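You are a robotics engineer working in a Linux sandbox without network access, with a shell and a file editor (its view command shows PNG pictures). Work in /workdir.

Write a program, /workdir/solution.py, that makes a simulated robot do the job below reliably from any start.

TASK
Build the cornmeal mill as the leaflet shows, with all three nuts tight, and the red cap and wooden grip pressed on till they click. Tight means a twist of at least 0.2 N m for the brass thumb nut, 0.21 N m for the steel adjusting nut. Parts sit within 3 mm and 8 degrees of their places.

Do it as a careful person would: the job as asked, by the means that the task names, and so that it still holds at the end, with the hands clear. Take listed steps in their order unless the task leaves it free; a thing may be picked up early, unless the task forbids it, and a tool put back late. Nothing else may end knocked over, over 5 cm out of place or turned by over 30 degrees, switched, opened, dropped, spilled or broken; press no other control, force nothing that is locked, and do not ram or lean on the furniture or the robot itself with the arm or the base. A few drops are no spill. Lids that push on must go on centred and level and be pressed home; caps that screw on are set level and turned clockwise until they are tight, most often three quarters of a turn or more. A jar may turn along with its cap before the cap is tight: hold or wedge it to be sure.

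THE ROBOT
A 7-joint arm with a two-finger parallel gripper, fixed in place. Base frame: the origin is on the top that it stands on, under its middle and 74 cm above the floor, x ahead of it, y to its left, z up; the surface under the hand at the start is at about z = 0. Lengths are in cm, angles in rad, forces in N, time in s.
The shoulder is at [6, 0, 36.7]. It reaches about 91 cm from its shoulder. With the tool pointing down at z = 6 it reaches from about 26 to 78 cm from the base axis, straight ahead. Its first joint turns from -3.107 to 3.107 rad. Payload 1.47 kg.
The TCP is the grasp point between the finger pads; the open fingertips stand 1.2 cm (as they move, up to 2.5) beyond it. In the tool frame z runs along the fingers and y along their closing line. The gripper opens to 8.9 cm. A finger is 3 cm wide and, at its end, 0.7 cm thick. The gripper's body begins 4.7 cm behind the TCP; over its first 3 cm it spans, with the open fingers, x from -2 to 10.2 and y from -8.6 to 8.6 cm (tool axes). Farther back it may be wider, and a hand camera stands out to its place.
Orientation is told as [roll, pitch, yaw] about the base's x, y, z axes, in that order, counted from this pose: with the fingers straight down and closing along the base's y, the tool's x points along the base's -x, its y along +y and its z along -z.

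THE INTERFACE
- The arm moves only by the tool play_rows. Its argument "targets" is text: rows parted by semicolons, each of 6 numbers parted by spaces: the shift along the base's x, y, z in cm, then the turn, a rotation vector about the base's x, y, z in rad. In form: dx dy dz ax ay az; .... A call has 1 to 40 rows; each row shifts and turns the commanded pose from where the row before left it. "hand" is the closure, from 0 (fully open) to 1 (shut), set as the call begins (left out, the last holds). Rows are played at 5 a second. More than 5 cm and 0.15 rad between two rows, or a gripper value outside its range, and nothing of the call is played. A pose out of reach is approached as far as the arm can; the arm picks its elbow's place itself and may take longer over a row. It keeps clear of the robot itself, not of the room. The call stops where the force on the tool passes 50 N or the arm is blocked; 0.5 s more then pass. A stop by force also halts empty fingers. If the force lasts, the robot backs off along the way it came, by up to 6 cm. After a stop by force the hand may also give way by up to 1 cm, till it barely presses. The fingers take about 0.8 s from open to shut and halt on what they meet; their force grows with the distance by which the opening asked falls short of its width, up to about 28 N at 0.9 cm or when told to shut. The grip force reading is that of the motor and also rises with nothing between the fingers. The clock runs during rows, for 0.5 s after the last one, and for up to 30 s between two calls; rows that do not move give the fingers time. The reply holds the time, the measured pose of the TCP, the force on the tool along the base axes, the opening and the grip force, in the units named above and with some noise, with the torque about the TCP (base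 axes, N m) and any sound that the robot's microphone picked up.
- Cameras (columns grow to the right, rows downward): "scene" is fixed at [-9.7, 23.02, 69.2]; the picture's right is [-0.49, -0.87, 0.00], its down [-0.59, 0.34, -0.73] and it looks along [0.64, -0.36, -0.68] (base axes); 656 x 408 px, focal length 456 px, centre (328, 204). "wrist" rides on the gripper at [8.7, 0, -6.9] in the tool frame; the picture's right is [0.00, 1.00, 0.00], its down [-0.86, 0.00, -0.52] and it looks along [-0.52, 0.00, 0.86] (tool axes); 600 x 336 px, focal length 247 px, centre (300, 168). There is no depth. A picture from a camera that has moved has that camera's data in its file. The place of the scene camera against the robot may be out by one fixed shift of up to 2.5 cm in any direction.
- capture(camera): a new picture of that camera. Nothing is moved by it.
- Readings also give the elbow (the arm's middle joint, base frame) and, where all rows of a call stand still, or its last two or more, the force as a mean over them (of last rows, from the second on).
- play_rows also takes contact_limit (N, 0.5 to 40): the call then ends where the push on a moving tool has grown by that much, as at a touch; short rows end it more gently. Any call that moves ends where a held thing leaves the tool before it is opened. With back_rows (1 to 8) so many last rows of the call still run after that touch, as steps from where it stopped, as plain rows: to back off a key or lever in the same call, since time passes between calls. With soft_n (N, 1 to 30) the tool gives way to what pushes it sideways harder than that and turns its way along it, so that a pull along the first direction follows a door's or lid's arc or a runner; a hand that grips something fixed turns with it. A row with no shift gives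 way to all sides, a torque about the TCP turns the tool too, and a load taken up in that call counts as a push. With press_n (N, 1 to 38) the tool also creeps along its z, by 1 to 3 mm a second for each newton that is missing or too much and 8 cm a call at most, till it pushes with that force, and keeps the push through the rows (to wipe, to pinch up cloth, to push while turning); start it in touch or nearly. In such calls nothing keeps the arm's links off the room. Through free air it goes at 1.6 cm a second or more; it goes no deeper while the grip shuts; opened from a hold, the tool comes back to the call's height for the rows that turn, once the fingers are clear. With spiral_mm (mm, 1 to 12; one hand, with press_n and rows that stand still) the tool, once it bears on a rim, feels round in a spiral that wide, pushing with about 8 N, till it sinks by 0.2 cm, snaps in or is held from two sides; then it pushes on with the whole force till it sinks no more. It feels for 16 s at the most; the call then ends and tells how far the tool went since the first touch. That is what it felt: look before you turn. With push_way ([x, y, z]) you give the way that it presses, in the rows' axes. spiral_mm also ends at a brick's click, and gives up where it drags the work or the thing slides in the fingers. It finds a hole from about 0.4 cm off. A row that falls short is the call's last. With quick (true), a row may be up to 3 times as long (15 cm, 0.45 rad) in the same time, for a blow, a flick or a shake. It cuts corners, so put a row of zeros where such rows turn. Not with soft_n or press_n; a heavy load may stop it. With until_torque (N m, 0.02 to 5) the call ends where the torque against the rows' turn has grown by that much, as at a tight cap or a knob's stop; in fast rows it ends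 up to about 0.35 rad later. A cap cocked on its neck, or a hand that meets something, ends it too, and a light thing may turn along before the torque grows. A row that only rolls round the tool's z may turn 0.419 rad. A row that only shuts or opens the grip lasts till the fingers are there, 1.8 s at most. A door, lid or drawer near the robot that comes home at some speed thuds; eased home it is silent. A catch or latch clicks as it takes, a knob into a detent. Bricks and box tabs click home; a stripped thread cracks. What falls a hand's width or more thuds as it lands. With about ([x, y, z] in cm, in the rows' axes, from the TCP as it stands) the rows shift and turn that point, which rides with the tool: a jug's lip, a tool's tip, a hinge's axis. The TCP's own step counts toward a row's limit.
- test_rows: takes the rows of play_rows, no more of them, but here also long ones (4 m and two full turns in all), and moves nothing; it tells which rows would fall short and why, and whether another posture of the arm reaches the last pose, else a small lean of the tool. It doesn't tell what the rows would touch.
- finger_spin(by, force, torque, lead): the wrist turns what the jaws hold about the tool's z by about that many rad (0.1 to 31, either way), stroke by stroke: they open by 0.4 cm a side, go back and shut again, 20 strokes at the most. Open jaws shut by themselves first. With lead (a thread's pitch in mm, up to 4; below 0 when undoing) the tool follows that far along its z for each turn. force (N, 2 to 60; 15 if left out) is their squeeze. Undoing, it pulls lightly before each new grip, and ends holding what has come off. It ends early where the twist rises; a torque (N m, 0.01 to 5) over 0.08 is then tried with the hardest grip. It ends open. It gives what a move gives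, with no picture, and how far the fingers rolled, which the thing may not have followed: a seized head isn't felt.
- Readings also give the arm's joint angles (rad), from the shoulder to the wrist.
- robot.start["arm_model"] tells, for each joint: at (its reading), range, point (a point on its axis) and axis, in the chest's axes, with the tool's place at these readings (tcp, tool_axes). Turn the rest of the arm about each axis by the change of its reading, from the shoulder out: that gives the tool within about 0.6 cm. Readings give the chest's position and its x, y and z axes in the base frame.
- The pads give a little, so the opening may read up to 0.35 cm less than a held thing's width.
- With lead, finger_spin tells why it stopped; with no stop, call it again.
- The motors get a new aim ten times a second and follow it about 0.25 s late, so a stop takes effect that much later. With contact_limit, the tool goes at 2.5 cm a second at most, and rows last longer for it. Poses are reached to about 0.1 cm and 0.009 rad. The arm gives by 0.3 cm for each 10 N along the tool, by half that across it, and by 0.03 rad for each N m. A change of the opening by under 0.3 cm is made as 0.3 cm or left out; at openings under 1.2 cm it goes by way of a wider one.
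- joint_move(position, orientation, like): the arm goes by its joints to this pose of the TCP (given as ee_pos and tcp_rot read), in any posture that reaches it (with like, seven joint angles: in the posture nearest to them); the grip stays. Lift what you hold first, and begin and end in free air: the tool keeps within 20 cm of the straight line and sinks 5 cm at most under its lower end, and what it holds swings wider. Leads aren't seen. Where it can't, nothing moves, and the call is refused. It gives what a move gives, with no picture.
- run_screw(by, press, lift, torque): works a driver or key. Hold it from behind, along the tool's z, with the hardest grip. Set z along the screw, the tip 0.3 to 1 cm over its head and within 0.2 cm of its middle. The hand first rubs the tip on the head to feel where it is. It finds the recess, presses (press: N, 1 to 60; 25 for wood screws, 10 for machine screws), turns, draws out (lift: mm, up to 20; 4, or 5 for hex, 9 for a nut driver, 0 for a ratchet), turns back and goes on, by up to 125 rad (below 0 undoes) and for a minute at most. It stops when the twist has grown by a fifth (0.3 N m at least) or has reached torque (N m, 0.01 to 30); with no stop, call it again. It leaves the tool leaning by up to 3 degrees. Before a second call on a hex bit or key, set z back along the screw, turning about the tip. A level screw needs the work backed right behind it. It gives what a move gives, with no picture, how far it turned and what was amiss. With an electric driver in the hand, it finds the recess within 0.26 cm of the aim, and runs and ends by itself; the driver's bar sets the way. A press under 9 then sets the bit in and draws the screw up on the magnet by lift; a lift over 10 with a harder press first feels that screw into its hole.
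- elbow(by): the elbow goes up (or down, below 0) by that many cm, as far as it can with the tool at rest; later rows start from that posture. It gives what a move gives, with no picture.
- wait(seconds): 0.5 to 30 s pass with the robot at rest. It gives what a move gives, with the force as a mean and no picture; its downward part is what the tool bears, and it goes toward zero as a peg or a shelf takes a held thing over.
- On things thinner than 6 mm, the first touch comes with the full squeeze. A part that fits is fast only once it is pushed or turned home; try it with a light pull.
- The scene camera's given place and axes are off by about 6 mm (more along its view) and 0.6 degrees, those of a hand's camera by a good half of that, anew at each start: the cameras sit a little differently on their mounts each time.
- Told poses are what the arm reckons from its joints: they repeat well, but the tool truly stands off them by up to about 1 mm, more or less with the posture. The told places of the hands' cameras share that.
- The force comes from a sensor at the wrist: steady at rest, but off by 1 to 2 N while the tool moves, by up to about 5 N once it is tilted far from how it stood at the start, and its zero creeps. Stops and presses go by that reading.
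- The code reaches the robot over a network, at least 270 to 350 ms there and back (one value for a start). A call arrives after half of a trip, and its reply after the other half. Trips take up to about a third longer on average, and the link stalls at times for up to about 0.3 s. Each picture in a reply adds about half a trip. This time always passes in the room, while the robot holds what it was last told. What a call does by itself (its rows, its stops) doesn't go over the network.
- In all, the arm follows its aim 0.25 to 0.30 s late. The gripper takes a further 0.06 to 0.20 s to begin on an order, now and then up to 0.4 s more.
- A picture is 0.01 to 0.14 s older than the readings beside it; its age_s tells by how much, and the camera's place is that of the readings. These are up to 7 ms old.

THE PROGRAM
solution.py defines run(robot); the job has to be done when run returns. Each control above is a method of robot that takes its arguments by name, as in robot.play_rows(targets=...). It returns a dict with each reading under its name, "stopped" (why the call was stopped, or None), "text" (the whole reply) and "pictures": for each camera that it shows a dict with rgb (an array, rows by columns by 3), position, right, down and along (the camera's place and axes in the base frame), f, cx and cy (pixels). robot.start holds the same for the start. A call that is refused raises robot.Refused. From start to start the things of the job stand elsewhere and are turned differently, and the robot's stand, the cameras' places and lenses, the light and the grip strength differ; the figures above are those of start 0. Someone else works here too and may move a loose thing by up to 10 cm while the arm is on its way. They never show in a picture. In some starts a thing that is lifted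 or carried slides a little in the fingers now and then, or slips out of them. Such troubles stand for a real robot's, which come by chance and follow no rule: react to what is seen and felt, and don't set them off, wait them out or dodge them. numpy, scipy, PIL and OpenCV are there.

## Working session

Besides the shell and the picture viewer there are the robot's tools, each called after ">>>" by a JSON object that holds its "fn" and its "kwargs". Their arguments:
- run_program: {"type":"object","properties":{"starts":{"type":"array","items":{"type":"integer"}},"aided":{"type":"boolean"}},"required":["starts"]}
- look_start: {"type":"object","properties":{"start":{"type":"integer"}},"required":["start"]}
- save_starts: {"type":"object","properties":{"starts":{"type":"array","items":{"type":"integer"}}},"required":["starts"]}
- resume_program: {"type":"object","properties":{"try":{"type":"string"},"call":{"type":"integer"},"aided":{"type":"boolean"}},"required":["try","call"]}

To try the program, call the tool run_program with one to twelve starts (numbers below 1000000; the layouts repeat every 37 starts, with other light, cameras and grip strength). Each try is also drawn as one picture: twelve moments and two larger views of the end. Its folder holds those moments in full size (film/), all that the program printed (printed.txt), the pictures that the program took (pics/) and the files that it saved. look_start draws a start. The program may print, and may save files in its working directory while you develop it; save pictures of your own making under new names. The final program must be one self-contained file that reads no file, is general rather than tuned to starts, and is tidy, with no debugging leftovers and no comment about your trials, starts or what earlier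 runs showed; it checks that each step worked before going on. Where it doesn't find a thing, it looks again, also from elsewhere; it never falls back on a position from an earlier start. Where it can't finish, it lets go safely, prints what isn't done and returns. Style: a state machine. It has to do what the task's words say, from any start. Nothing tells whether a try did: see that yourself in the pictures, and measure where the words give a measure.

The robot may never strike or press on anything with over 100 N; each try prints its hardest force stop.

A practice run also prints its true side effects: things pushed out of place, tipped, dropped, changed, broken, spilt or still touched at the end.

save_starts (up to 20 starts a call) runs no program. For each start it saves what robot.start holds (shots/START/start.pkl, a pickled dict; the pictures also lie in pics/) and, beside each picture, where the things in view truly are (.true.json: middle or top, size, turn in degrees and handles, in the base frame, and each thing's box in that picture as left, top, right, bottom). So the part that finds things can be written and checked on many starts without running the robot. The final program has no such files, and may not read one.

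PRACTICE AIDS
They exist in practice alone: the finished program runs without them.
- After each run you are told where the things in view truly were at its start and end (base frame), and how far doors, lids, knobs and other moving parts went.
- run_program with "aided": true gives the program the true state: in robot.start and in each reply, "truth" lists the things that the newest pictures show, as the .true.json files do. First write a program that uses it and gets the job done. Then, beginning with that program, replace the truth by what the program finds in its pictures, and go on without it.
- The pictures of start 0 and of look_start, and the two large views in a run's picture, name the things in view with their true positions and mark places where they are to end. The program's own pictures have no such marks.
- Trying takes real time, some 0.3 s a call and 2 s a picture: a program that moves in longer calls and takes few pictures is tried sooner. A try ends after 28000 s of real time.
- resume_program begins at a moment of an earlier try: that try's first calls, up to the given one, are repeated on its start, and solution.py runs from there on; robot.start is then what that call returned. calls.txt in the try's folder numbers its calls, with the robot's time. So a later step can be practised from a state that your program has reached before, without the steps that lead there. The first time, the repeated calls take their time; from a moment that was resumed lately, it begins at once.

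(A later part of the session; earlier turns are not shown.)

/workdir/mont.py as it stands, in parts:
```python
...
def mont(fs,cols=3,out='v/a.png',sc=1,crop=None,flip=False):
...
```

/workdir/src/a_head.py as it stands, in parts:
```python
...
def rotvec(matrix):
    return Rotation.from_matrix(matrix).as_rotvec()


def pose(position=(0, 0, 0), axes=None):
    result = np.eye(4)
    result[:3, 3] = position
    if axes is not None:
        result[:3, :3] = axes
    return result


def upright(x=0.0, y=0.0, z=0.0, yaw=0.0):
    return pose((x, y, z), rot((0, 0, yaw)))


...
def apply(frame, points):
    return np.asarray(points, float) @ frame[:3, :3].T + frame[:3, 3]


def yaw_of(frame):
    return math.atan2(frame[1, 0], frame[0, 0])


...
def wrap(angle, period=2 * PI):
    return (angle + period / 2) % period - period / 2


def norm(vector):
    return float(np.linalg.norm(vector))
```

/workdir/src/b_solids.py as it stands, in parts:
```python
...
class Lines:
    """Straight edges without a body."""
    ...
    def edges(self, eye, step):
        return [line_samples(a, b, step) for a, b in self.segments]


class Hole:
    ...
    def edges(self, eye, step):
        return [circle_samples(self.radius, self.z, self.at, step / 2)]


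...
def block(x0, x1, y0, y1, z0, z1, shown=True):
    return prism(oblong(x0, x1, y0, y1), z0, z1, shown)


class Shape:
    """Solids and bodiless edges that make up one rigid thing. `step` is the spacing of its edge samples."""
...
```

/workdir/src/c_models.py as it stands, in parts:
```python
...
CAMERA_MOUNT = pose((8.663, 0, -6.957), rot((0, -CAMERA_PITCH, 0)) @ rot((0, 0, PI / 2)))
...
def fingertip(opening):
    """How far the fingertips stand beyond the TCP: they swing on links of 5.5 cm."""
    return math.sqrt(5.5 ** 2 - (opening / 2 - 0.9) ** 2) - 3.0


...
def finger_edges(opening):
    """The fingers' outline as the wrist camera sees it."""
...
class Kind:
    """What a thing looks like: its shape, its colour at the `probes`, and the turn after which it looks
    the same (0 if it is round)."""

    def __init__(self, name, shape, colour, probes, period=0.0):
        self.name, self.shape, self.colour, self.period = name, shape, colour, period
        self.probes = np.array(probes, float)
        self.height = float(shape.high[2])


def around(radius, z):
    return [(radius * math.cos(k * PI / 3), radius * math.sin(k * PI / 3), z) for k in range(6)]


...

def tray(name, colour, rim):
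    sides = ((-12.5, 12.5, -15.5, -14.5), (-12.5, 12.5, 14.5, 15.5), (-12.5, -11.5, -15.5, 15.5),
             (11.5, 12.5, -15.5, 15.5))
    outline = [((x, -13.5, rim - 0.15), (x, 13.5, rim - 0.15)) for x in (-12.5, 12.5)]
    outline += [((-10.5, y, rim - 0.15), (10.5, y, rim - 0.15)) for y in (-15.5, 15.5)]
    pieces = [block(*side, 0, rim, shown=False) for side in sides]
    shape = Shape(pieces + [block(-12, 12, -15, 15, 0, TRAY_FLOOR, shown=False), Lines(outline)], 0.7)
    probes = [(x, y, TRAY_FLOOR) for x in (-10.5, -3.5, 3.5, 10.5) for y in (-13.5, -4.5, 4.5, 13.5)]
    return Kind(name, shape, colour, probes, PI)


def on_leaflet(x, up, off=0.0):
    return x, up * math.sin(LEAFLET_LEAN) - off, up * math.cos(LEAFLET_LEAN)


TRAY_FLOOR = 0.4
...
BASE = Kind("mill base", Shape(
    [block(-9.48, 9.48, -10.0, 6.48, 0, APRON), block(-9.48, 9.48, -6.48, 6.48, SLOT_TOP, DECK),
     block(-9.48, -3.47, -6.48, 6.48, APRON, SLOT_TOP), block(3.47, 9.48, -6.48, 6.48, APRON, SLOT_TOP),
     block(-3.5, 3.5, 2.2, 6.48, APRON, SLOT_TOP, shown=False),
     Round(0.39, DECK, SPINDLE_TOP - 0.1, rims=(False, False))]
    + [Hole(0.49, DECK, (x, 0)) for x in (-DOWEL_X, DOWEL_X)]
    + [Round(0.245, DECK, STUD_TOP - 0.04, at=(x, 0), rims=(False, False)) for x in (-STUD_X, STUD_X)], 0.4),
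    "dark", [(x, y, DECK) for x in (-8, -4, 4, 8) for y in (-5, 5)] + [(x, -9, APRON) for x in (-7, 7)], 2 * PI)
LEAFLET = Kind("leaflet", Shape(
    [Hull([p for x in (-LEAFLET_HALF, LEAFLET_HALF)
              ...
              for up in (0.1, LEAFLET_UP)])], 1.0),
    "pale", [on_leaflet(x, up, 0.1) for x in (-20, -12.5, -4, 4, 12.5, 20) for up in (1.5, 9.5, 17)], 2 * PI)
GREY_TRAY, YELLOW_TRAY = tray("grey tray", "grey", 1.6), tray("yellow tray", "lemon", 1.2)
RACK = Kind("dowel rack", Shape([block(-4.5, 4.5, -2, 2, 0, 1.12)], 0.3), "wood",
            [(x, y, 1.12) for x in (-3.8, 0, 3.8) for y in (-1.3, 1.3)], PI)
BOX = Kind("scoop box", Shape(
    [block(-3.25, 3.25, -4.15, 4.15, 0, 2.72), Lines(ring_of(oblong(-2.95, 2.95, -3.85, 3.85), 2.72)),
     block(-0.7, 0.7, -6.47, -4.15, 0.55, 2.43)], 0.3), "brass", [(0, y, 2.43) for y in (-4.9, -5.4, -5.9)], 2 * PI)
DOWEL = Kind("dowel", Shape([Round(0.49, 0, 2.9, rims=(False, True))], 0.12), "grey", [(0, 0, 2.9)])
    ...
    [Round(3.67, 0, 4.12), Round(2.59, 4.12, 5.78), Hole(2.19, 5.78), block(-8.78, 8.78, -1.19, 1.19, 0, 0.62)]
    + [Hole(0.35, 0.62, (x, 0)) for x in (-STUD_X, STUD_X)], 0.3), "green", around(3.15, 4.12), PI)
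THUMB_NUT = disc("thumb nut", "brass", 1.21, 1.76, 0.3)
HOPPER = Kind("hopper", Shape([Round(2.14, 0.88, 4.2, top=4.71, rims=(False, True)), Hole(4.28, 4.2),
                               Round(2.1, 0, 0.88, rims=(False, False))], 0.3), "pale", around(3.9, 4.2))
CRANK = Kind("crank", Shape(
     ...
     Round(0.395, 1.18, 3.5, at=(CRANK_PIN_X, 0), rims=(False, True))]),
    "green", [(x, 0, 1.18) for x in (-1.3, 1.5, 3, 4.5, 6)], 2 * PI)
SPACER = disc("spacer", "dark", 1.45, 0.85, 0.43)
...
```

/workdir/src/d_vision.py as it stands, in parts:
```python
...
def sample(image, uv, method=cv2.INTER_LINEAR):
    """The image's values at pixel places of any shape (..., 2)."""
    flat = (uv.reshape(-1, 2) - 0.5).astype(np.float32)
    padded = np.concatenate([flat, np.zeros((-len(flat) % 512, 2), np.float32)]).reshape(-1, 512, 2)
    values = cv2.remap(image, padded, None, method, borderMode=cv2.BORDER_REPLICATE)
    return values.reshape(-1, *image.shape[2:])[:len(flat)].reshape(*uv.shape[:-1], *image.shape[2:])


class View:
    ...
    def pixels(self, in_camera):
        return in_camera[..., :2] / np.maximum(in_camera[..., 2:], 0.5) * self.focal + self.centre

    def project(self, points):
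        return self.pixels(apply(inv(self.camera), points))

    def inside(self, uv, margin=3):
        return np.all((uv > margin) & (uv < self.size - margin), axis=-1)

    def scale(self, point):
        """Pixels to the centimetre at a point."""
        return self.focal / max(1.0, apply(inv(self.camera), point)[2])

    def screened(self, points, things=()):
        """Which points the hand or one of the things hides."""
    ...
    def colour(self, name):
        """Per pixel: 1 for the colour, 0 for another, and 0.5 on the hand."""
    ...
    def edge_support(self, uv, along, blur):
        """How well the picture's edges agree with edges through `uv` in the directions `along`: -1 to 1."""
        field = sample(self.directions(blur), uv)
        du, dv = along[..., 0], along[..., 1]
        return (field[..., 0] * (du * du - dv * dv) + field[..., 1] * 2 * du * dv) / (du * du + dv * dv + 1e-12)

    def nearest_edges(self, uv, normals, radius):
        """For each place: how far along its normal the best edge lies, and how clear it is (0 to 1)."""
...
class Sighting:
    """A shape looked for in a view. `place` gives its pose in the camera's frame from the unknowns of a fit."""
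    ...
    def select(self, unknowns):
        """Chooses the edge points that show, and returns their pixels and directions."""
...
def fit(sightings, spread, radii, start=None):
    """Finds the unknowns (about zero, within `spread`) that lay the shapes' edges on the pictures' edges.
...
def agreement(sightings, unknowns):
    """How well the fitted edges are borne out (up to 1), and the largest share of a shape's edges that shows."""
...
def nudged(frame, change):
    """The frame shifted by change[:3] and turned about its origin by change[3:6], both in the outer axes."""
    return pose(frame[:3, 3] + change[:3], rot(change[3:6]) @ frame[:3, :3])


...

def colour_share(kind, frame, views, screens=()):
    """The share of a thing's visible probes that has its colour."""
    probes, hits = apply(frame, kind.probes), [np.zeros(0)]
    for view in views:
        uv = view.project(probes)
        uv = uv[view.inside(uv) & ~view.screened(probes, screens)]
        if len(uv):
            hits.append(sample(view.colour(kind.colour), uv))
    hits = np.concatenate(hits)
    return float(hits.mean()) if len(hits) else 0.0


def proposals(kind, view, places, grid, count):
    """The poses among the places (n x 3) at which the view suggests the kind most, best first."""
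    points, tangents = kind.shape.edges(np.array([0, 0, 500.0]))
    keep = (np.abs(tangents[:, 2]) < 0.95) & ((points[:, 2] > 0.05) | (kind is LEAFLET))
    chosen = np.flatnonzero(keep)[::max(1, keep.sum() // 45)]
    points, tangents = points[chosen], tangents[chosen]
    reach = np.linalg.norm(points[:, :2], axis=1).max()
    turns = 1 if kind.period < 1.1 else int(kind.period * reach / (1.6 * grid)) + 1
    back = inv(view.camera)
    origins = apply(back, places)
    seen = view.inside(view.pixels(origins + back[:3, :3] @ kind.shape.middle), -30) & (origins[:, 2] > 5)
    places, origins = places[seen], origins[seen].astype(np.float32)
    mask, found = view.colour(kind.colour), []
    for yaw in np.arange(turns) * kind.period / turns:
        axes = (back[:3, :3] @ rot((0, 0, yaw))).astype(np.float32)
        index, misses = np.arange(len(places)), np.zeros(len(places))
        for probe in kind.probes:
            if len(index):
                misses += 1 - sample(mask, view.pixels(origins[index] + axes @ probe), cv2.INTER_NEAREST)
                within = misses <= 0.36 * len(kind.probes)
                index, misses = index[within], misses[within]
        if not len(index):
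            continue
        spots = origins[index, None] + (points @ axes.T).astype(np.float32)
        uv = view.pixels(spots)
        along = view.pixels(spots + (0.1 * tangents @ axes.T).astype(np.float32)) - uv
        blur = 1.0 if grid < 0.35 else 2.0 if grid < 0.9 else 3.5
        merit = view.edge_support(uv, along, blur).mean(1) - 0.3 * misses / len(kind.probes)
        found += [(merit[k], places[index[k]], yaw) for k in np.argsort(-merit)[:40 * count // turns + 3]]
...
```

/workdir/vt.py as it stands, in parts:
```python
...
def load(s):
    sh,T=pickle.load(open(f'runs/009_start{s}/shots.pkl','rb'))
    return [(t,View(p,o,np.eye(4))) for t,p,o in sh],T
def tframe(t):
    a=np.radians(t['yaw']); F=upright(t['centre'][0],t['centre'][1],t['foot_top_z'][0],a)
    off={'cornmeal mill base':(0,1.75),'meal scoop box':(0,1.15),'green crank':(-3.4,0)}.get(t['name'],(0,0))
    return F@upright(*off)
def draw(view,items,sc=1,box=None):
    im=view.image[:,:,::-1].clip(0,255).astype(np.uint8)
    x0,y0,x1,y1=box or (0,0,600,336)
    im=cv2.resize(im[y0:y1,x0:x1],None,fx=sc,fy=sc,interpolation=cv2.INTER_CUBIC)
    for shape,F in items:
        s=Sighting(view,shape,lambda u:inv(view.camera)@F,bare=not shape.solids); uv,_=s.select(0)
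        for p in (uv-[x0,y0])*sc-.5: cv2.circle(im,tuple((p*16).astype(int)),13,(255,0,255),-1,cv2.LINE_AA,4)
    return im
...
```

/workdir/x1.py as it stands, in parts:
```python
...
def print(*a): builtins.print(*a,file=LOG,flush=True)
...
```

```bash
cd /workdir && cat xlib.py kin.py vt.py t1.py mont.py
```

```text
import numpy as np, math, json
from scipy.spatial.transform import Rotation as Rot
R0=np.diag([-1.,1.,-1.])
CAM=np.array([8.7,0,-6.9])
def Rrpy(r,p,y): return Rot.from_euler('xyz',[r,p,y]).as_matrix()@R0
def rpy(R): return Rot.from_matrix(R@R0).as_euler('xyz')
class A:
    def __init__(s,robot):
        s.r=robot; s.last=robot.start; s.n=0
    def up(s,x):
        s.last=x; return x
    @property
    def p(s): return np.array(s.last['ee_pos'],float)
    @property
    def R(s): return Rrpy(*s.last['tcp_rot'])
    def rows(s,p,R,step=4.5,ang=0.14):
        d=np.array(p,float)-s.p; w=Rot.from_matrix(R@s.R.T).as_rotvec()
        n=max(1,int(math.ceil(max(np.linalg.norm(d)/step,np.linalg.norm(w)/ang))))
        return ';'.join(' '.join('%.5f'%v for v in np.r_[d,w]/n) for _ in range(n))
    def go(s,p,R=None,step=4.5,**k):
        R=s.R if R is None else R
        x=s.up(s.r.play_rows(targets=s.rows(p,R,step),**k))
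        print('go',np.round(p,2),np.round(rpy(R),3),'->',x['ee_pos'],x['tcp_rot'],x['stopped'],x['wrist_force'],x['joint angles'],list(x.get('pictures',{})),x['time_s'])
        return x
    def cap(s,cam='wrist'):
        x=s.r.capture(camera=cam); return x['pictures'][cam]
    def jm(s,p,R,q3=0.):
        if not hasattr(s,'k'): s.k=Kin(s.r.start)
        q,ok=s.k.posture(p,R,q3)
        try:
            x=s.up(s.r.joint_move(position=[float(v) for v in p],orientation=[float(v) for v in rpy(R)],like=[float(v) for v in q]))
            print('jm',np.round(p,2),np.round(rpy(R),3),ok,np.round(q,2),'->',x['ee_pos'],x['tcp_rot'],x['stopped'],x['joint angles'],x['time_s'])
            return x
        except s.r.Refused as e:
            print('jm refused',np.round(p,2),np.round(rpy(R),3),ok,np.round(q,2),e)
def truth(x,name):
    return [t for t in x['truth'] if name in t['name']] if isinstance(x['truth'],list) else x['truth']
ALONG=np.array([-.516,0,.856])
def viewpose(P,dist,yaw,tilt=0):
    R=Rrpy(0,tilt,yaw); return np.array(P)-R@ALONG*dist-R@CAM,R
class Kin:
    def __init__(s,start):
        m=start['arm_model']
        s.q0=np.array(m['at']); s.lim=np.array(m['range'])
        s.pt=np.array(m['point'])+np.array(start['chest position']); s.ax=np.array(m['axis'])
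        s.ax/=np.linalg.norm(s.ax,axis=1)[:,None]
        s.tcp=np.array(m['tcp'])+np.array(start['chest position'])
        s.Rt=Rot.from_matrix(np.array(m['tool_axes']).T).as_matrix()
        s.K=[np.array([[0,-a[2],a[1]],[a[2],0,-a[0]],[-a[1],a[0],0]]) for a in s.ax]
        s.K2=[k@k for k in s.K]
    def fk(s,q):
        R=np.eye(3); t=np.zeros(3); P=np.zeros((7,3)); A=np.zeros((7,3))
        for i in range(7):
            P[i]=R@s.pt[i]+t; A[i]=R@s.ax[i]
            d=q[i]-s.q0[i]
            R=R@(np.eye(3)+math.sin(d)*s.K[i]+(1-math.cos(d))*s.K2[i])
            t=P[i]-R@s.pt[i]
        return R@s.tcp+t,R@s.Rt,P,A
    def ik(s,p,R,q,iters=80):
        q=np.array(q,float)
        free=[0,1,3,4,5,6]
        for _ in range(iters):
            pp,RR,P,A=s.fk(q)
            e=np.r_[(p-pp)/30,Rot.from_matrix(R@RR.T).as_rotvec()]
            if np.abs(e).max()<2e-4: break
            J=np.vstack([np.cross(A,pp-P).T/30,A.T])[:,free]
            d=J.T@np.linalg.solve(J@J.T+np.eye(6)*(1e-4+0.05*e@e),e)
            q[free]+=d*min(1,0.4/np.abs(d).max())
            q[:6]=np.clip(q[:6],s.lim[:6,0]+.03,s.lim[:6,1]-.03)
        q[6]=(q[6]+np.pi)%(2*np.pi)-np.pi
        return q,np.abs(e).max()<2e-3
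    def posture(s,p,R,q3=0.):
        az=math.atan2(p[1],p[0]-6)
        return s.ik(np.array(p,float),R,[az,0.3,q3,1.2,0,0.9,(az-rpy(R)[2])%(2*np.pi)-np.pi])
import pickle,glob,time,sys
exec(''.join(open(f).read() for f in sorted(glob.glob('src/[a-d]_*.py'))))
from mont import mont
np.set_printoptions(suppress=True,precision=3,linewidth=150)
def load(s):
    sh,T=pickle.load(open(f'runs/009_start{s}/shots.pkl','rb'))
    return [(t,View(p,o,np.eye(4))) for t,p,o in sh],T
def tframe(t):
    a=np.radians(t['yaw']); F=upright(t['centre'][0],t['centre'][1],t['foot_top_z'][0],a)
    off={'cornmeal mill base':(0,1.75),'meal scoop box':(0,1.15),'green crank':(-3.4,0)}.get(t['name'],(0,0))
    return F@upright(*off)
def draw(view,items,sc=1,box=None):
    im=view.image[:,:,::-1].clip(0,255).astype(np.uint8)
    x0,y0,x1,y1=box or (0,0,600,336)
    im=cv2.resize(im[y0:y1,x0:x1],None,fx=sc,fy=sc,interpolation=cv2.INTER_CUBIC)
    for shape,F in items:
        s=Sighting(view,shape,lambda u:inv(view.camera)@F,bare=not shape.solids); uv,_=s.select(0)
        for p in (uv-[x0,y0])*sc-.5: cv2.circle(im,tuple((p*16).astype(int)),13,(255,0,255),-1,cv2.LINE_AA,4)
    return im
def gridpts(g,z=0):
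    x,y=np.meshgrid(np.arange(0,95,g),np.arange(-60,62,g)); P=np.c_[x.ravel(),y.ravel(),np.full(x.size,z)]
    return P[np.hypot(P[:,0]-6,P[:,1])<92]
from vt import *
ims=[]
for s in (1,4,9,14,18):
    V,T=load(s); ov=[v for t,v in V if t=='over']
    items=[]
    for kind,g in ((BASE,.8),(LEAFLET,1.5),(GREY_TRAY,1.),(YELLOW_TRAY,1.)):
        t0=time.time(); res=[]
        for v in ov:
            for F in proposals(kind,v,gridpts(g),g,2):
                res.append(locate(kind,F,ov,shift=2,turn=.2,radii=(8,6,4,3,2)))
        res.sort(key=lambda r:-r[1])
        print(s,kind.name,round(time.time()-t0,1),[(r[0][:2,3].round(1).tolist(),round(np.degrees(yaw_of(r[0]))),round(r[1],2),round(r[2],2)) for r in res[:3]])
        if res: items.append((kind.shape,res[0][0]))
    if s in (4,14): ims+=[draw(v,items) for v in ov[:2]]
mont(ims,2)
import cv2,glob,numpy as np,sys,os
def mont(fs,cols=3,out='v/a.png',sc=1,crop=None,flip=False):
    ims=[]
    for f in fs:
        im=cv2.imread(f) if isinstance(f,str) else f
        if crop: im=im[crop[1]:crop[3],crop[0]:crop[2]]
        if flip: im=im[::-1,::-1]
        im=cv2.resize(im,None,fx=sc,fy=sc,interpolation=cv2.INTER_CUBIC if sc>=1 else cv2.INTER_AREA)
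        if isinstance(f,str): cv2.putText(im,os.path.basename(f)[:-4],(3,14),0,.5,(255,0,255),1)
        ims.append(im)
    h=max(i.shape[0] for i in ims); w=max(i.shape[1] for i in ims)
    rows=(len(ims)+cols-1)//cols
    M=np.zeros((rows*h,cols*w,3),np.uint8)
    for i,im in enumerate(ims): M[i//cols*h:i//cols*h+im.shape[0],i%cols*w:i%cols*w+im.shape[1]]=im
    cv2.imwrite(out,M)
```

```bash
cd /workdir && cat x1.py && python3 -c "
import pickle
sh,T=pickle.load(open('runs/009_start4/shots.pkl','rb'))
print([(t,o) for t,p,o in sh]); print(type(T));
for t in (T if isinstance(T,list) else T.values()): print(t)
"; ls runs/009_start4 runs/009_start4/pics | head -50
```

```text
import builtins,pickle
LOG=open('log.txt','w')
def print(*a): builtins.print(*a,file=LOG,flush=True)
def run(robot):
    a=A(robot); shots=[]; T={}
    def shot(tag,hand=None):
        x=a.up(robot.play_rows(targets='0 0 0 0 0 0;'*3+'0 0 0 0 0 0',**({} if hand is None else {'hand':hand})))
        c=robot.capture(camera='wrist'); shots.append((tag,c['pictures']['wrist'],x['opening']))
        for t in c['truth']: T[(t['name'],tuple(t['centre']))]=t
    for t in robot.start['truth']: T[(t['name'],tuple(t['centre']))]=t
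    a.go([a.p[0],a.p[1],35],hand=1)
    def pol(r,az,z,tilt,tw=0): return a.jm([6+r*np.cos(az),r*np.sin(az),z],Rrpy(0,tilt,az+np.pi+tw))
    for r,az,tilt in ((34,1.0,.1),(55,.65,.54),(55,-.35,.54),(34,0,.1)):
        pol(r,az,35,tilt); shot('over')
    b=truth(robot.start,'mill base')[0]; ya=np.radians(b['yaw'])
    B=np.array([b['centre'][0]-1.75*np.sin(ya),b['centre'][1]+1.75*np.cos(ya),6]); az=np.arctan2(B[1],B[0]-6)
    for (tw,tilt,roll,dist,off),h in zip(((-2.4,0,0,31,0),(-1.5,-.4,0,28,7),(-.7,.3,0,33,-9),(0,0,.35,31,0),(.9,0,0,31,0),(2.3,-.3,0,29,-6)),(0,0,.4,.4,.7,0)):
        R=Rrpy(roll,tilt,az+np.pi+tw); p=B+[0,0,2]-R@ALONG*dist-R@CAM+R[:,1]*off; p[2]=max(p[2],26)
        if a.jm(p,R) is not None: shot('cal',h)
    for n,r in (('bearing',0),('crank grip',0)):
        P=np.array([t for k,t in T.items() if n in k[0]][0]['centre']); az=np.arctan2(P[1],P[0]-6); r=np.hypot(P[0]-6,P[1])
        pol(r,az,33,.3); pol(r,az-.1,21,.3); shot('tray',1); pol(r,az,33,.3)
    pickle.dump((shots,list(T.values())),open('shots.pkl','wb'))
[('over', 0.0), ('over', 0.0), ('over', 0.0), ('over', 0.0), ('cal', 8.89), ('cal', 8.89), ('cal', 5.28), ('cal', 5.28), ('cal', 2.68), ('cal', 8.84), ('tray', 0.0), ('tray', 0.0)]
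<class 'list'>
{'name': 'cornmeal mill base', 'centre': [50.5, 31.0, 10.3], 'size': [19.0, 16.5, 20.5], 'yaw': -113.0, 'tilt': 0, 'foot_top_z': [0.0, 20.5]}
{'name': 'meal scoop box', 'centre': [30.8, 26.6, 1.8], 'size': [6.6, 10.8, 2.8], 'yaw': 0.0, 'tilt': 0, 'foot_top_z': [0.4, 3.2]}
{'name': 'steel dowel', 'centre': [16.0, 45.5, 2.2], 'size': [1.0, 1.0, 3.0], 'yaw': 0.0, 'tilt': 0, 'foot_top_z': [0.7, 3.7]}
{'name': 'steel dowel', 'centre': [21.0, 45.5, 2.2], 'size': [1.0, 1.0, 3.0], 'yaw': 0.0, 'tilt': 0, 'foot_top_z': [0.7, 3.7]}
{'name': 'lower grinding burr', 'centre': [16.5, 37.5, 1.3], 'size': [5.7, 5.7, 1.8], 'yaw': 0.0, 'tilt': 0, 'foot_top_z': [0.4, 2.2]}
{'name': 'bronze bearing', 'centre': [24.0, 37.5, 0.9], 'size': [2.2, 2.2, 0.9], 'yaw': 0.0, 'tilt': 0, 'foot_top_z': [0.4, 1.3]}
{'name': 'upper grinding burr', 'centre': [31.2, 43.0, 4.7], 'size': [5.8, 5.8, 8.6], 'yaw': 0.0, 'tilt': 0, 'foot_top_z': [0.4, 9.1]}
{'name': 'green burr housing', 'centre': [74.8, 43.9, 3.3], 'size': [17.6, 7.5, 5.8], 'yaw': 0.0, 'tilt': 0, 'foot_top_z': [0.4, 6.2]}
{'name': 'cream hopper', 'centre': [82.5, 33.4, 2.5], 'size': [9.4, 9.4, 4.2], 'yaw': 0.0, 'tilt': 0, 'foot_top_z': [0.4, 4.6]}
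{'name': 'green crank', 'centre': [79.0, 12.2, 1.8], 'size': [10.2, 3.6, 3.6], 'yaw': -178.0, 'tilt': 0, 'foot_top_z': [0.0, 3.6]}
{'name': 'black spacer', 'centre': [24.0, 11.9, 0.5], 'size': [3.0, 3.0, 0.9], 'yaw': -171.0, 'tilt': 0, 'foot_top_z': [0.0, 0.9]}
{'name': 'brass thumb nut', 'centre': [16.0, 30.0, 1.3], 'size': [2.6, 2.6, 1.8], 'yaw': 0.0, 'tilt': 0, 'foot_top_z': [0.4, 2.2]}
{'name': 'brass thumb nut', 'centre': [23.0, 30.0, 1.3], 'size': [2.6, 2.6, 1.8], 'yaw': 0.0, 'tilt': 0, 'foot_top_z': [0.4, 2.2]}
{'name': 'steel adjusting nut', 'centre': [23.0, 23.0, 1.1], 'size': [3.2, 3.2, 1.4], 'yaw': 0.0, 'tilt': 0, 'foot_top_z': [0.4, 1.8]}
{'name': 'red spindle cap', 'centre': [68.3, 26.3, 1.3], 'size': [1.8, 1.8, 1.7], 'yaw': 0.0, 'tilt': 0, 'foot_top_z': [0.4, 2.1]}
{'name': 'wooden crank grip', 'centre': [69.3, 33.8, 2.8], 'size': [3.0, 3.0, 4.8], 'yaw': 0.0, 'tilt': 0, 'foot_top_z': [0.4, 5.2]}
{'name': 'mill leaflet', 'centre': [50.0, 59.7, 13.3], 'size': [42.0, 19.3, 26.5], 'yaw': 0.0, 'tilt': 0, 'foot_top_z': [0.0, 26.5]}
{'name': 'speckled enamel tray', 'centre': [24.0, 34.0, 0.8], 'size': [25.0, 31.0, 1.6], 'yaw': 0.0, 'tilt': 0, 'foot_top_z': [0.0, 1.6]}
{'name': 'pale yellow enamel tray', 'centre': [76.3, 33.9, 0.6], 'size': [25.0, 31.0, 1.2], 'yaw': 0.0, 'tilt': 0, 'foot_top_z': [0.0, 1.2]}
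runs/009_start4:
calls.txt
film
film.png
log.txt
pics
printed.txt
shots.pkl
solution.py

runs/009_start4/pics:
000_scene.json
000_scene.png
000_wrist.json
000_wrist.png
005_wrist.json
005_wrist.png
008_wrist.json
008_wrist.png
012_wrist.json
012_wrist.png
016_wrist.json
016_wrist.png
020_wrist.json
020_wrist.png
023_wrist.json
023_wrist.png
028_wrist.json
028_wrist.png
031_wrist.json
031_wrist.png
035_wrist.json
035_wrist.png
039_wrist.json
039_wrist.png
044_wrist.json
044_wrist.png
050_wrist.json
050_wrist.png
```

View /workdir/start0/pics/000_scene.png

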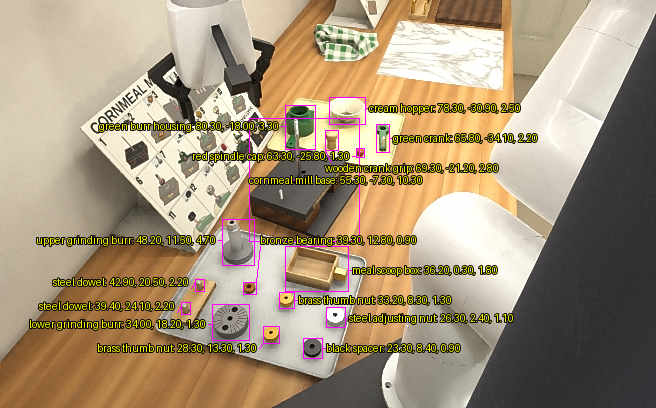

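```bash
cd /workdir && cat runs/009_start4/log.txt | cut -c1-220 | head -20; python3 - <<'E'
from vt import *
V,T=load(4)
ims=[]
for t,v in V:
    if t=='tray' or len(ims)<4 and t=='over': ims.append(v.image[:,:,::-1].clip(0,255).astype(np.uint8))
mont(ims,2)
E
```

```text
go [18.09 34.8  35.  ] [ 0.     0.    -0.002] -> [18.08, 34.8, 35.06] [0.002, 0.003, 0.0] None [0.1, -0.2, -0.2] [1.114, -0.36, 0.108, 2.33, 0.045, 1.168, -1.944] [] 1.1
jm [24.37 28.61 35.  ] [ 0.     0.1   -2.142] True [ 1.   -0.54  0.    2.5  -0.    1.09  0.  ] -> [24.38, 28.63, 35.0] [0.002, 0.101, -2.143] None [0.972, -0.545, 0.024, 2.501, 0.012, 1.084, -0.009] 4.3
jm [49.78 33.29 35.  ] [ 0.     0.54  -2.492] True [ 0.65 -0.06  0.    2.26 -0.    0.4   0.  ] -> [49.8, 33.27, 35.02] [0.0, 0.538, -2.492] None [0.651, -0.056, -0.002, 2.257, 0.002, 0.405, -0.002] 8.4
jm [ 57.67 -18.86  35.  ] [0.    0.54  2.792] True [-0.35 -0.06  0.    2.26  0.    0.4  -0.  ] -> [57.59, -18.98, 35.04] [-0.003, 0.536, 2.787] None [-0.223, -0.058, -0.129, 2.257, -0.012, 0.407, 0.009] 12.8
jm [40.  0. 35.] [0.    0.1   3.142] True [-0.   -0.54  0.    2.5   0.    1.09  0.  ] -> [39.98, -0.05, 34.98] [0.002, 0.099, 3.138] None [-0.005, -0.545, 0.005, 2.501, 0.0, 1.086, 0.002] 16.8
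jm [50.32 23.24 27.64] [0.    0.    1.323] True [0.48 0.15 0.   2.01 0.   0.98 2.3 ] -> [50.33, 23.29, 27.67] [0.0, 0.0, 1.323] None [0.478, 0.154, 0.005, 2.005, -0.002, 0.983, 2.304] 22.6
jm [53.8  16.58 26.  ] [ 0.    -0.4    2.223] True [0.18 0.32 0.   1.83 0.38 1.2  0.93] -> [53.8, 16.61, 26.04] [-0.002, -0.398, 2.224] None [0.145, 0.316, 0.045, 1.838, 0.367, 1.196, 0.935] 28.0
jm [54.81 39.06 30.86] [0.    0.3   3.023] True [ 0.74  0.4   0.    1.64 -0.28  0.93  1.01] -> [54.89, 38.9, 30.83] [0.004, 0.299, 3.026] None [0.731, 0.396, 0.01, 1.641, -0.288, 0.929, 1.009] 32.8
jm [54.51 39.95 26.45] [ 0.35  0.   -2.56] True [ 0.81  0.66  0.    1.3  -0.36  1.28  0.35] -> [54.53, 39.99, 26.46] [0.35, -0.002, -2.562] None [0.782, 0.668, 0.04, 1.293, -0.38, 1.288, 0.361] 38.2
jm [52.76 37.58 27.64] [ 0.    0.   -1.66] True [ 0.68  0.48  0.    1.54  0.    1.12 -0.8 ] -> [52.76, 37.57, 27.61] [-0.003, 0.004, -1.658] None [0.646, 0.48, 0.037, 1.543, -0.012, 1.119, -0.798] 42.7
jm [39.67 27.42 26.  ] [-0.   -0.3  -0.26] True [ 0.78 -0.12  0.    2.43 -0.4   0.71 -1.82] -> [39.64, 27.37, 25.95] [0.004, -0.297, -0.258] None [0.761, -0.12, 0.014, 2.433, -0.391, 0.709, -1.826] 47.6
jm [24.  37.5 33. ] [ 0.     0.3   -2.018] True [ 1.12 -0.38  0.    2.51 -0.    0.71  0.  ] -> [23.95, 37.47, 33.07] [0.004, 0.297, -2.019] None [1.084, -0.386, 0.04, 2.51, 0.017, 0.721, -0.01] 53.4
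jm [27.65 35.52 21.  ] [ 0.     0.3   -2.118] True [ 1.02 -0.13  0.    2.68 -0.    0.29  0.  ] -> [27.67, 35.57, 21.0] [-0.002, 0.298, -2.115] None [1.012, -0.126, 0.01, 2.674, 0.012, 0.295, -0.012] 55.0
jm [24.  37.5 33. ] [ 0.     0.3   -2.018] True [ 1.12 -0.38  0.    2.51 -0.    0.71  0.  ] -> [24.02, 37.51, 33.06] [0.0, 0.302, -2.018] None [1.091, -0.386, 0.031, 2.512, 0.019, 0.714, -0.016] 59.5
jm [69.3 33.8 33. ] [ 0.     0.3   -2.651] True [0.49 0.66 0.   1.2  0.   0.98 0.  ] -> [69.27, 33.91, 33.07] [-0.002, 0.302, -2.65] None [0.485, 0.661, 0.009, 1.194, -0.003, 0.984, 0.002] 62.8
jm [72.36 27.31 21.  ] [ 0.     0.3   -2.751] True [0.39 0.77 0.   1.37 0.   0.71 0.  ] -> [72.32, 27.44, 21.12] [0.0, 0.299, -2.745] None [0.4, 0.768, -0.012, 1.363, 0.016, 0.712, -0.014] 64.1
jm [69.3 33.8 33. ] [ 0.     0.3   -2.651] True [0.49 0.66 0.   1.2  0.   0.98 0.  ] -> [69.3, 33.81, 32.99] [0.003, 0.296, -2.655] None [0.482, 0.665, 0.014, 1.189, -0.016, 0.991, 0.012] 68.4
```

View /workdir/v/a.png

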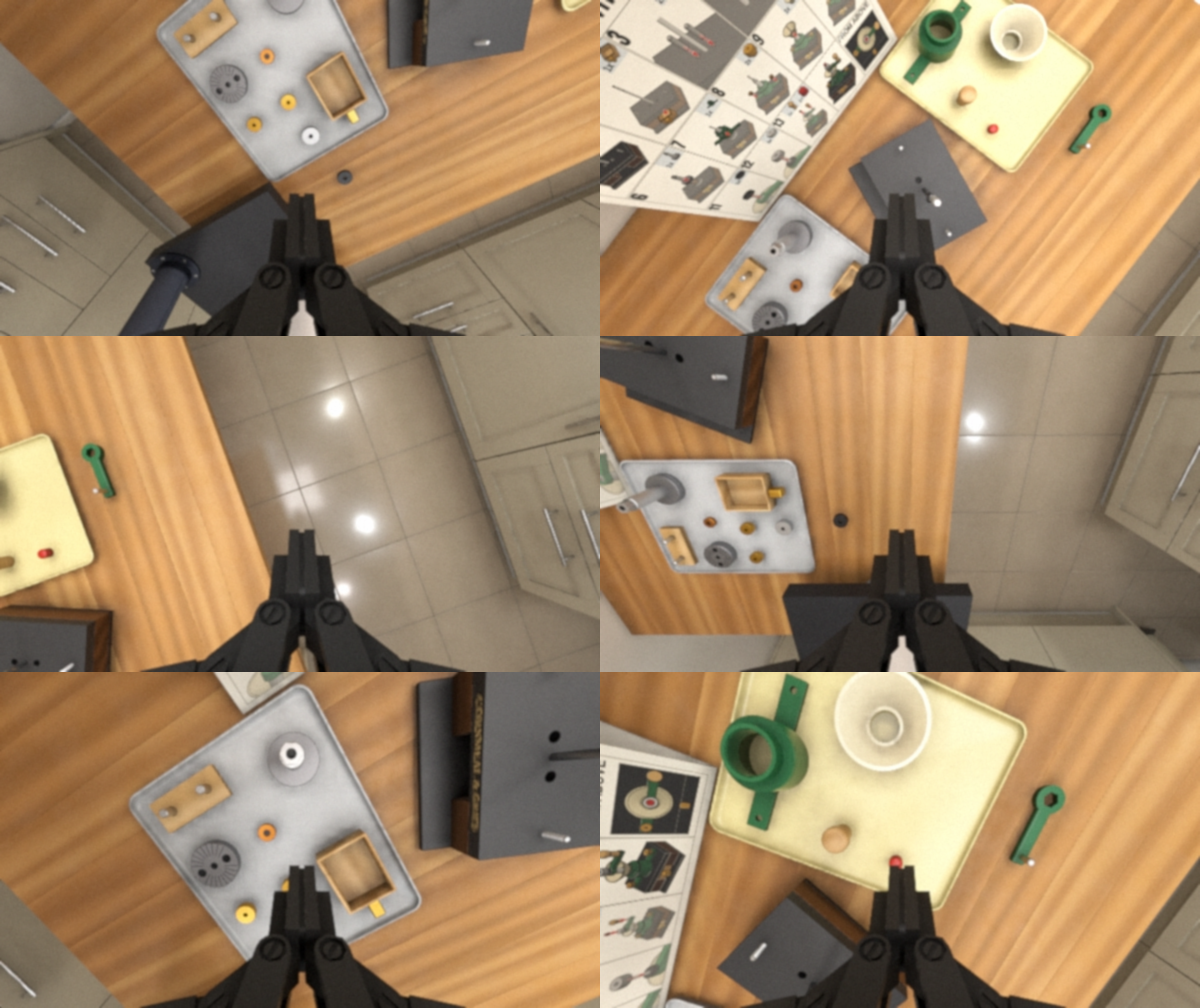

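```bash
cd /workdir && python3 - <<'E'
import re
s=open('src/c_models.py').read()
a=s.index('def tray('); b=s.index('def on_leaflet')
s=s[:a]+'''def tray(name, colour, rim):
    sides = ((-12.5, 12.5, -15.5, -14.8), (-12.5, 12.5, 14.8, 15.5), (-12.5, -11.8, -15.5, 15.5),
             (11.8, 12.5, -15.5, 15.5))
    outline = [((x, -13.5, rim + 0.01), (x, 13.5, rim + 0.01)) for x in (-12.45, 12.45)]
    outline += [((-10.5, y, rim + 0.01), (10.5, y, rim + 0.01)) for y in (-15.45, 15.45)]
    pieces = [block(*side, 0, rim, shown=False) for side in sides]
    shape = Shape(pieces + [block(-12, 12, -15, 15, 0, TRAY_FLOOR, shown=False), Lines(outline)], 0.7)
    probes = [(x, y, TRAY_FLOOR + 0.05) for x in (-10.5, -3.5, 3.5, 10.5) for y in (-13.5, -4.5, 4.5, 13.5)]
    return Kind(name, shape, colour, probes, PI)


'''+s[b:]
open('src/c_models.py','w').write(s)
s=open('src/d_vision.py').read()
a=s.index('def colour_share(')
s=s[:a]+'''def colour_share(kind, frame, views, screens=()):
    """The share of a thing's visible probes that has its colour."""
    probes, hits = apply(frame, kind.probes + [0, 0, 0.05]), [np.full(1, 0.5)]
    for view in views:
        uv = view.project(probes)
        uv = uv[view.inside(uv) & ~view.screened(probes, screens)]
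        if len(uv):
            hits.append(sample(view.colour(kind.colour), uv))
    return float(np.concatenate(hits).mean())


def merits(kind, view, places, yaw, blur):
    """How much the view suggests the kind standing at each of the places (n x 3), turned by `yaw`."""
    back, result = inv(view.camera), np.zeros(len(places))
    axes = (back[:3, :3] @ rot((0, 0, yaw))).astype(np.float32)
    origins = apply(back, places).astype(np.float32)
    middles = origins + axes @ kind.shape.middle
    index = np.flatnonzero(view.inside(view.pixels(middles), -30) & (middles[:, 2] > 5))
    result[index], misses = -0.25, np.zeros(len(index))
    for probe in kind.probes:
        if len(index):
            misses += 1 - sample(view.colour(kind.colour), view.pixels(origins[index] + axes @ probe),
                                 cv2.INTER_NEAREST)
            within = misses <= 0.5 * len(kind.probes)
            index, misses = index[within], misses[within]
    if len(index):
        points, tangents = kind.outline
        spots = origins[index, None] + (points @ axes.T).astype(np.float32)
        uv = view.pixels(spots)
        along = view.pixels(spots + (0.1 * tangents @ axes.T).astype(np.float32)) - uv
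        result[index] = view.edge_support(uv, along, blur).mean(1) - 0.3 * misses / len(kind.probes)
    return result


def proposals(kind, views, places, count):
    """The poses among the places at which the views together suggest the kind most, best first."""
    reach = np.linalg.norm(kind.outline[0][:, :2], axis=1).max()
    turns = 1 if kind.period < 1.1 else int(kind.period * reach / (1.6 * kind.grid)) + 1
    blur, found = 1.0 if kind.grid < 0.35 else 2.0 if kind.grid < 0.9 else 3.5, []
    for yaw in np.arange(turns) * kind.period / turns:
        table = np.array([merits(kind, view, places, yaw, blur) for view in views])
        merit = table.max(0) + table.sum(0) / (1 + np.count_nonzero(table, axis=0))
        found += [(merit[k], places[k], yaw) for k in np.argsort(-merit)[:40 * count // turns + 3]]
    best = []
    for merit, place, yaw in sorted(found, key=lambda entry: -entry[0]):
        if merit > 0.15 and len(best) < count and all(
                norm(place - frame[:3, 3]) > 3 * kind.grid + 0.3
                or abs(wrap(yaw - yaw_of(frame), kind.period or 1)) > 0.4 for frame in best):
            best.append(upright(*place, yaw))
    return best


def best_views(kind, frame, views, screens, count):
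    """The views that show most of a thing."""
    def worth(view):
        points = apply(frame, kind.outline[0][::4])
        shown = view.inside(view.project(points))
        return np.sum(~view.screened(points[shown], screens)) * view.scale(frame[:3, 3]) if shown.any() else 0.0
    ranked = sorted(((worth(view), view) for view in views), key=lambda entry: -entry[0])
    return [view for value, view in ranked[:count] if value > 0]


def calibrate(base, views):
    """Fits the base's pose and the camera's true place on the hand to views from all sides."""
    def correction(u):
        return pose(u[6:9], rot(u[9:12]))

    sightings = [Sighting(view, BASE.shape, lambda u, told=view.told: inv(told @ correction(u)) @ nudged(base, u))
                 for view in views]
    spread = (1, 1, 0.03, 3e-4, 3e-4, 0.05, 0.4, 0.4, 0.6, 0.01, 0.01, 0.01)
    unknowns = fit(sightings, spread, (7, 5, 3, 2))
    sightings += [Sighting(view, finger_edges(view.exact_opening), lambda u: inv(CAMERA_MOUNT @ correction(u)),
                           bare=True) for view in views]
    unknowns = fit(sightings, spread, (3, 2, 1.5, 1.5), unknowns)
    return nudged(base, unknowns), correction(unknowns), agreement(sightings[:len(views)], unknowns)[0]


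'''
open('src/d_vision.py','w').write(s)
s=open('src/c_models.py').read()
s=s.replace('''    the same (0 if it is round)."""

    def __init__(self, name, shape, colour, probes, period=0.0):
        self.name, self.shape, self.colour, self.period = name, shape, colour, period
        self.probes = np.array(probes, float)
        self.height = float(shape.high[2])
''','''    the same (0 if it is round). It is searched for by its `outline` from above, at places `grid` apart."""

    def __init__(self, name, shape, colour, probes, period=0.0, grid=0.3):
        self.name, self.shape, self.colour, self.period, self.grid = name, shape, colour, period, grid
        self.probes = np.array(probes, float)
        self.height = float(shape.high[2])
        points, tangents = shape.edges(np.array([0, -1.0, 500.0]))
        chosen = np.flatnonzero((np.abs(tangents[:, 2]) < 0.95) & (points[:, 2] > 0.05))
        chosen = chosen[::max(1, len(chosen) // 45)]
        self.outline = points[chosen], tangents[chosen]
''')
s=s.replace("return Kind(name, shape, colour, probes, PI)","return Kind(name, shape, colour, probes, PI, 1.0)")
s=s.replace("for x in (-7, 7)], 2 * PI)","for x in (-7, 7)],\n    2 * PI, 0.8)")
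s=s.replace("for up in (1.5, 9.5, 17)], 2 * PI)","for up in (1.5, 9.5, 17)],\n    2 * PI, 1.5)")
s=s.replace("for y in (-1.3, 1.3)], PI)","for y in (-1.3, 1.3)], PI, 0.5)")
s=s.replace('''"brass", [(0, y, 2.43) for y in (-4.9, -5.4, -5.9)], 2 * PI)''','''
    "brass", [(0, y, 2.43) for y in (-4.9, -5.4, -5.9)], 2 * PI, 0.5)''').replace("0.3), \n","0.3),\n")
s=s.replace("around(3.15, 4.12), PI)","around(3.15, 4.12), PI, 0.5)")
s=s.replace('"pale", around(3.9, 4.2))','"pale", around(3.9, 4.2), grid=0.4)')
s=s.replace("(-1.3, 1.5, 3, 4.5, 6)], 2 * PI)","(-1.3, 1.5, 3, 4.5, 6)], 2 * PI, 0.5)")
open('src/c_models.py','w').write(s)
E
cat > t2.py <<'E'
from vt import *
# finger-edge offsets: base-only calibration, then residuals of each finger segment
import collections
res=collections.defaultdict(list)
for s in (1,4,9,14,18):
    V,T=load(s); views=[v for t,v in V if t=='cal']
    b0=tframe([t for t in T if 'mill base' in t['name']][0])
    cor=lambda u: pose(u[6:9],rot(u[9:12]))
    S=[Sighting(v,BASE.shape,lambda u,told=v.told: inv(told@cor(u))@nudged(b0,u)) for v in views]
    u=fit(S,(1,1,.03,3e-4,3e-4,.05,.4,.4,.6,.01,.01,.01),(7,5,3,2,1.5,1.5))
    print(s,u[:6],u[6:9],u[9:]*1000,agreement(S,u))
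    for v in views+[V[0][1]]:
        segs=finger_edges(v.exact_opening).pieces[0].segments; out=[]
        for k,seg in enumerate(segs):
            sg=Sighting(v,Shape([Lines([seg,seg])],.1),lambda w:inv(CAMERA_MOUNT@cor(u)),bare=True)
            uv,al=sg.select(0)
            if len(uv)==0: out.append(np.nan); continue
            n=np.c_[al[:,1],-al[:,0]]; off,cl=v.nearest_edges(uv,n,3)
            sign=(1 if k<4 else -1)
            out.append(np.median(off)*sign if np.median(cl)>.5 else np.nan)
        res[round(v.exact_opening)].append(out)
for o in res: print(o); print(np.array(res[o]).round(1))
E
python3 t2.py
```

```text
1 [ 0.06   0.077 -0.011 -0.     0.    -0.008] [ 0.385 -0.136  0.109] [ 2.297 -9.247  1.933] (0.8015850935983747, 1.0)
4 [-0.05  -0.115  0.003  0.     0.    -0.007] [-0.078  0.173 -0.466] [1.259 0.786 0.635] (0.7912636324545864, 1.0)
9 [ 0.032 -0.071 -0.002 -0.    -0.     0.004] [0.151 0.082 0.338] [-2.211  2.249  2.629] (0.7833623950323039, 1.0)
14 [ 0.085  0.09   0.041  0.    -0.     0.01 ] [-0.157 -0.274 -0.265] [1.139 2.638 3.493] (0.803205574936886, 1.0)
18 [ 0.016  0.009  0.026  0.    -0.    -0.007] [-0.357  0.149 -0.403] [ 6.858  0.843 -2.239] (0.810471116207447, 1.0)
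9
[[ 1.1 -0.3  2.2  2.   1.6  nan -2.  -2.1]
 [ 1.3 -0.7  2.   1.9  1.4  nan -2.1 -2.3]
 [ 1.1 -0.6  2.3  2.1  1.6  nan -2.  -2. ]
 [ 2.9  0.5 -0.3  0.4  2.6  1.2 -1.2 -0.4]
 [ 2.7  0.5 -0.7  0.2  2.8  1.2 -1.2 -0.3]
 [ 2.5  0.5 -0.6  0.4  2.6  1.1 -1.3 -0.2]
 [ 0.4  1.7  1.5  0.8  0.3  2.3  0.1 -0.2]
 [ 0.   1.5  1.4  0.7  0.3  2.3  0.1 -0.1]
 [ 0.1  1.6  1.3  0.6  0.1  2.4  0.  -0.2]
 [ 0.1  nan -0.3 -1.  -0.1  1.4  1.1  0.5]
 [ 0.   3.1 -0.5 -1.   0.1  1.5  1.1  0.6]
 [-0.2  3.1 -0.5 -1.1 -0.9  1.6  1.   0.5]
 [-1.9  2.5 -0.  -0.6  0.1  2.2  0.2 -0.2]
 [ 0.4  2.3  0.  -0.5  0.1  2.2  0.2 -0.2]
 [ 0.3  2.2  0.  -0.4  0.2  2.1  0.3 -0.1]]
5
[[ 1.  -1.4  1.9  2.1  0.8  3.  -1.9 -2. ]
 [ 0.8 -1.4  2.1  2.1  1.1  2.8 -2.1 -2.1]
 [ 2.4  0.4 -0.4  0.1  2.1  1.1 -0.9 -0.5]
 [ 2.4  0.5 -0.4  0.   2.4  1.  -1.1 -0.6]
 [-0.2  1.   0.7  0.4  0.4  2.2 -0.4 -0.6]
 [ 0.3  1.1  0.8  0.5  0.2  2.1 -0.5 -0.5]
 [-0.1  2.5 -0.8 -1.1 -0.2  1.   0.8  0.5]
 [-0.1  2.5 -0.8 -1.1 -0.4  0.9  0.8  0.5]
 [ 0.1  1.7 -0.2 -0.5  0.   1.9 -0.1 -0.3]
 [ 0.1  1.9 -0.3 -0.5  0.   1.6 -0.2 -0.4]]
3
[[ 0.7 -1.5  1.7  1.6  0.8  2.9 -2.5 -2.6]
 [ 2.1  0.4 -0.5 -0.2  2.1  0.8 -1.  -0.8]
 [ 0.3  0.5  0.6  0.5  0.4  1.7 -0.5 -0.6]
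 [-0.4  2.1 -0.9 -1.1 -0.1  0.5  0.6  0.4]
 [ 0.3  1.1 -0.3 -0.4  0.1  1.1 -0.1 -0.2]]
0
[[ 1.   nan -1.5 -1.9  1.   0.5  1.5  1.9]
 [ 2.2 -2.2 -2.  -1.9  2.3 -1.5  2.   1.9]
 [ 0.5 -2.2  2.4  2.4  0.5 -0.7 -2.4 -2.4]
 [-0.1 -0.7  1.6  1.2 -0.  -2.2 -1.6 -1.2]
 [ 0.1 -1.3 -1.3 -0.8  0.3 -1.5  1.3  0.8]]
```

```bash
cd /workdir && cat > t3.py <<'E'
from vt import *
ims=[]
for s in (9,18):
    V,T=load(s); views=[v for t,v in V if t=='cal']
    b0=tframe([t for t in T if 'mill base' in t['name']][0])
    b,c,a=calibrate(b0,views); print(s,c[:3,3],rotvec(c[:3,:3])*1000,a)
    for v in (views[0],views[2],views[4],V[0][1]):
        v.camera=v.told@c
        u=v.project(apply(v.tool,[(0,v.exact_opening/2+.3,fingertip(v.exact_opening)-1)]))[0].astype(int)
        v.image=255*(v.image/255).clip(0,1)**.6
        ims.append(draw(v,[(finger_edges(v.exact_opening),v.tool)],3,(u[0]-50,u[1]-55,u[0]+50,u[1]+65)))
mont(ims,4)
E
python3 t3.py
```

```text
9 [0.105 0.074 0.296] [-3.008  3.769  1.731] 0.7841188852836701
18 [-0.349  0.188 -0.391] [ 8.106  0.681 -2.469] 0.810479987645262
```

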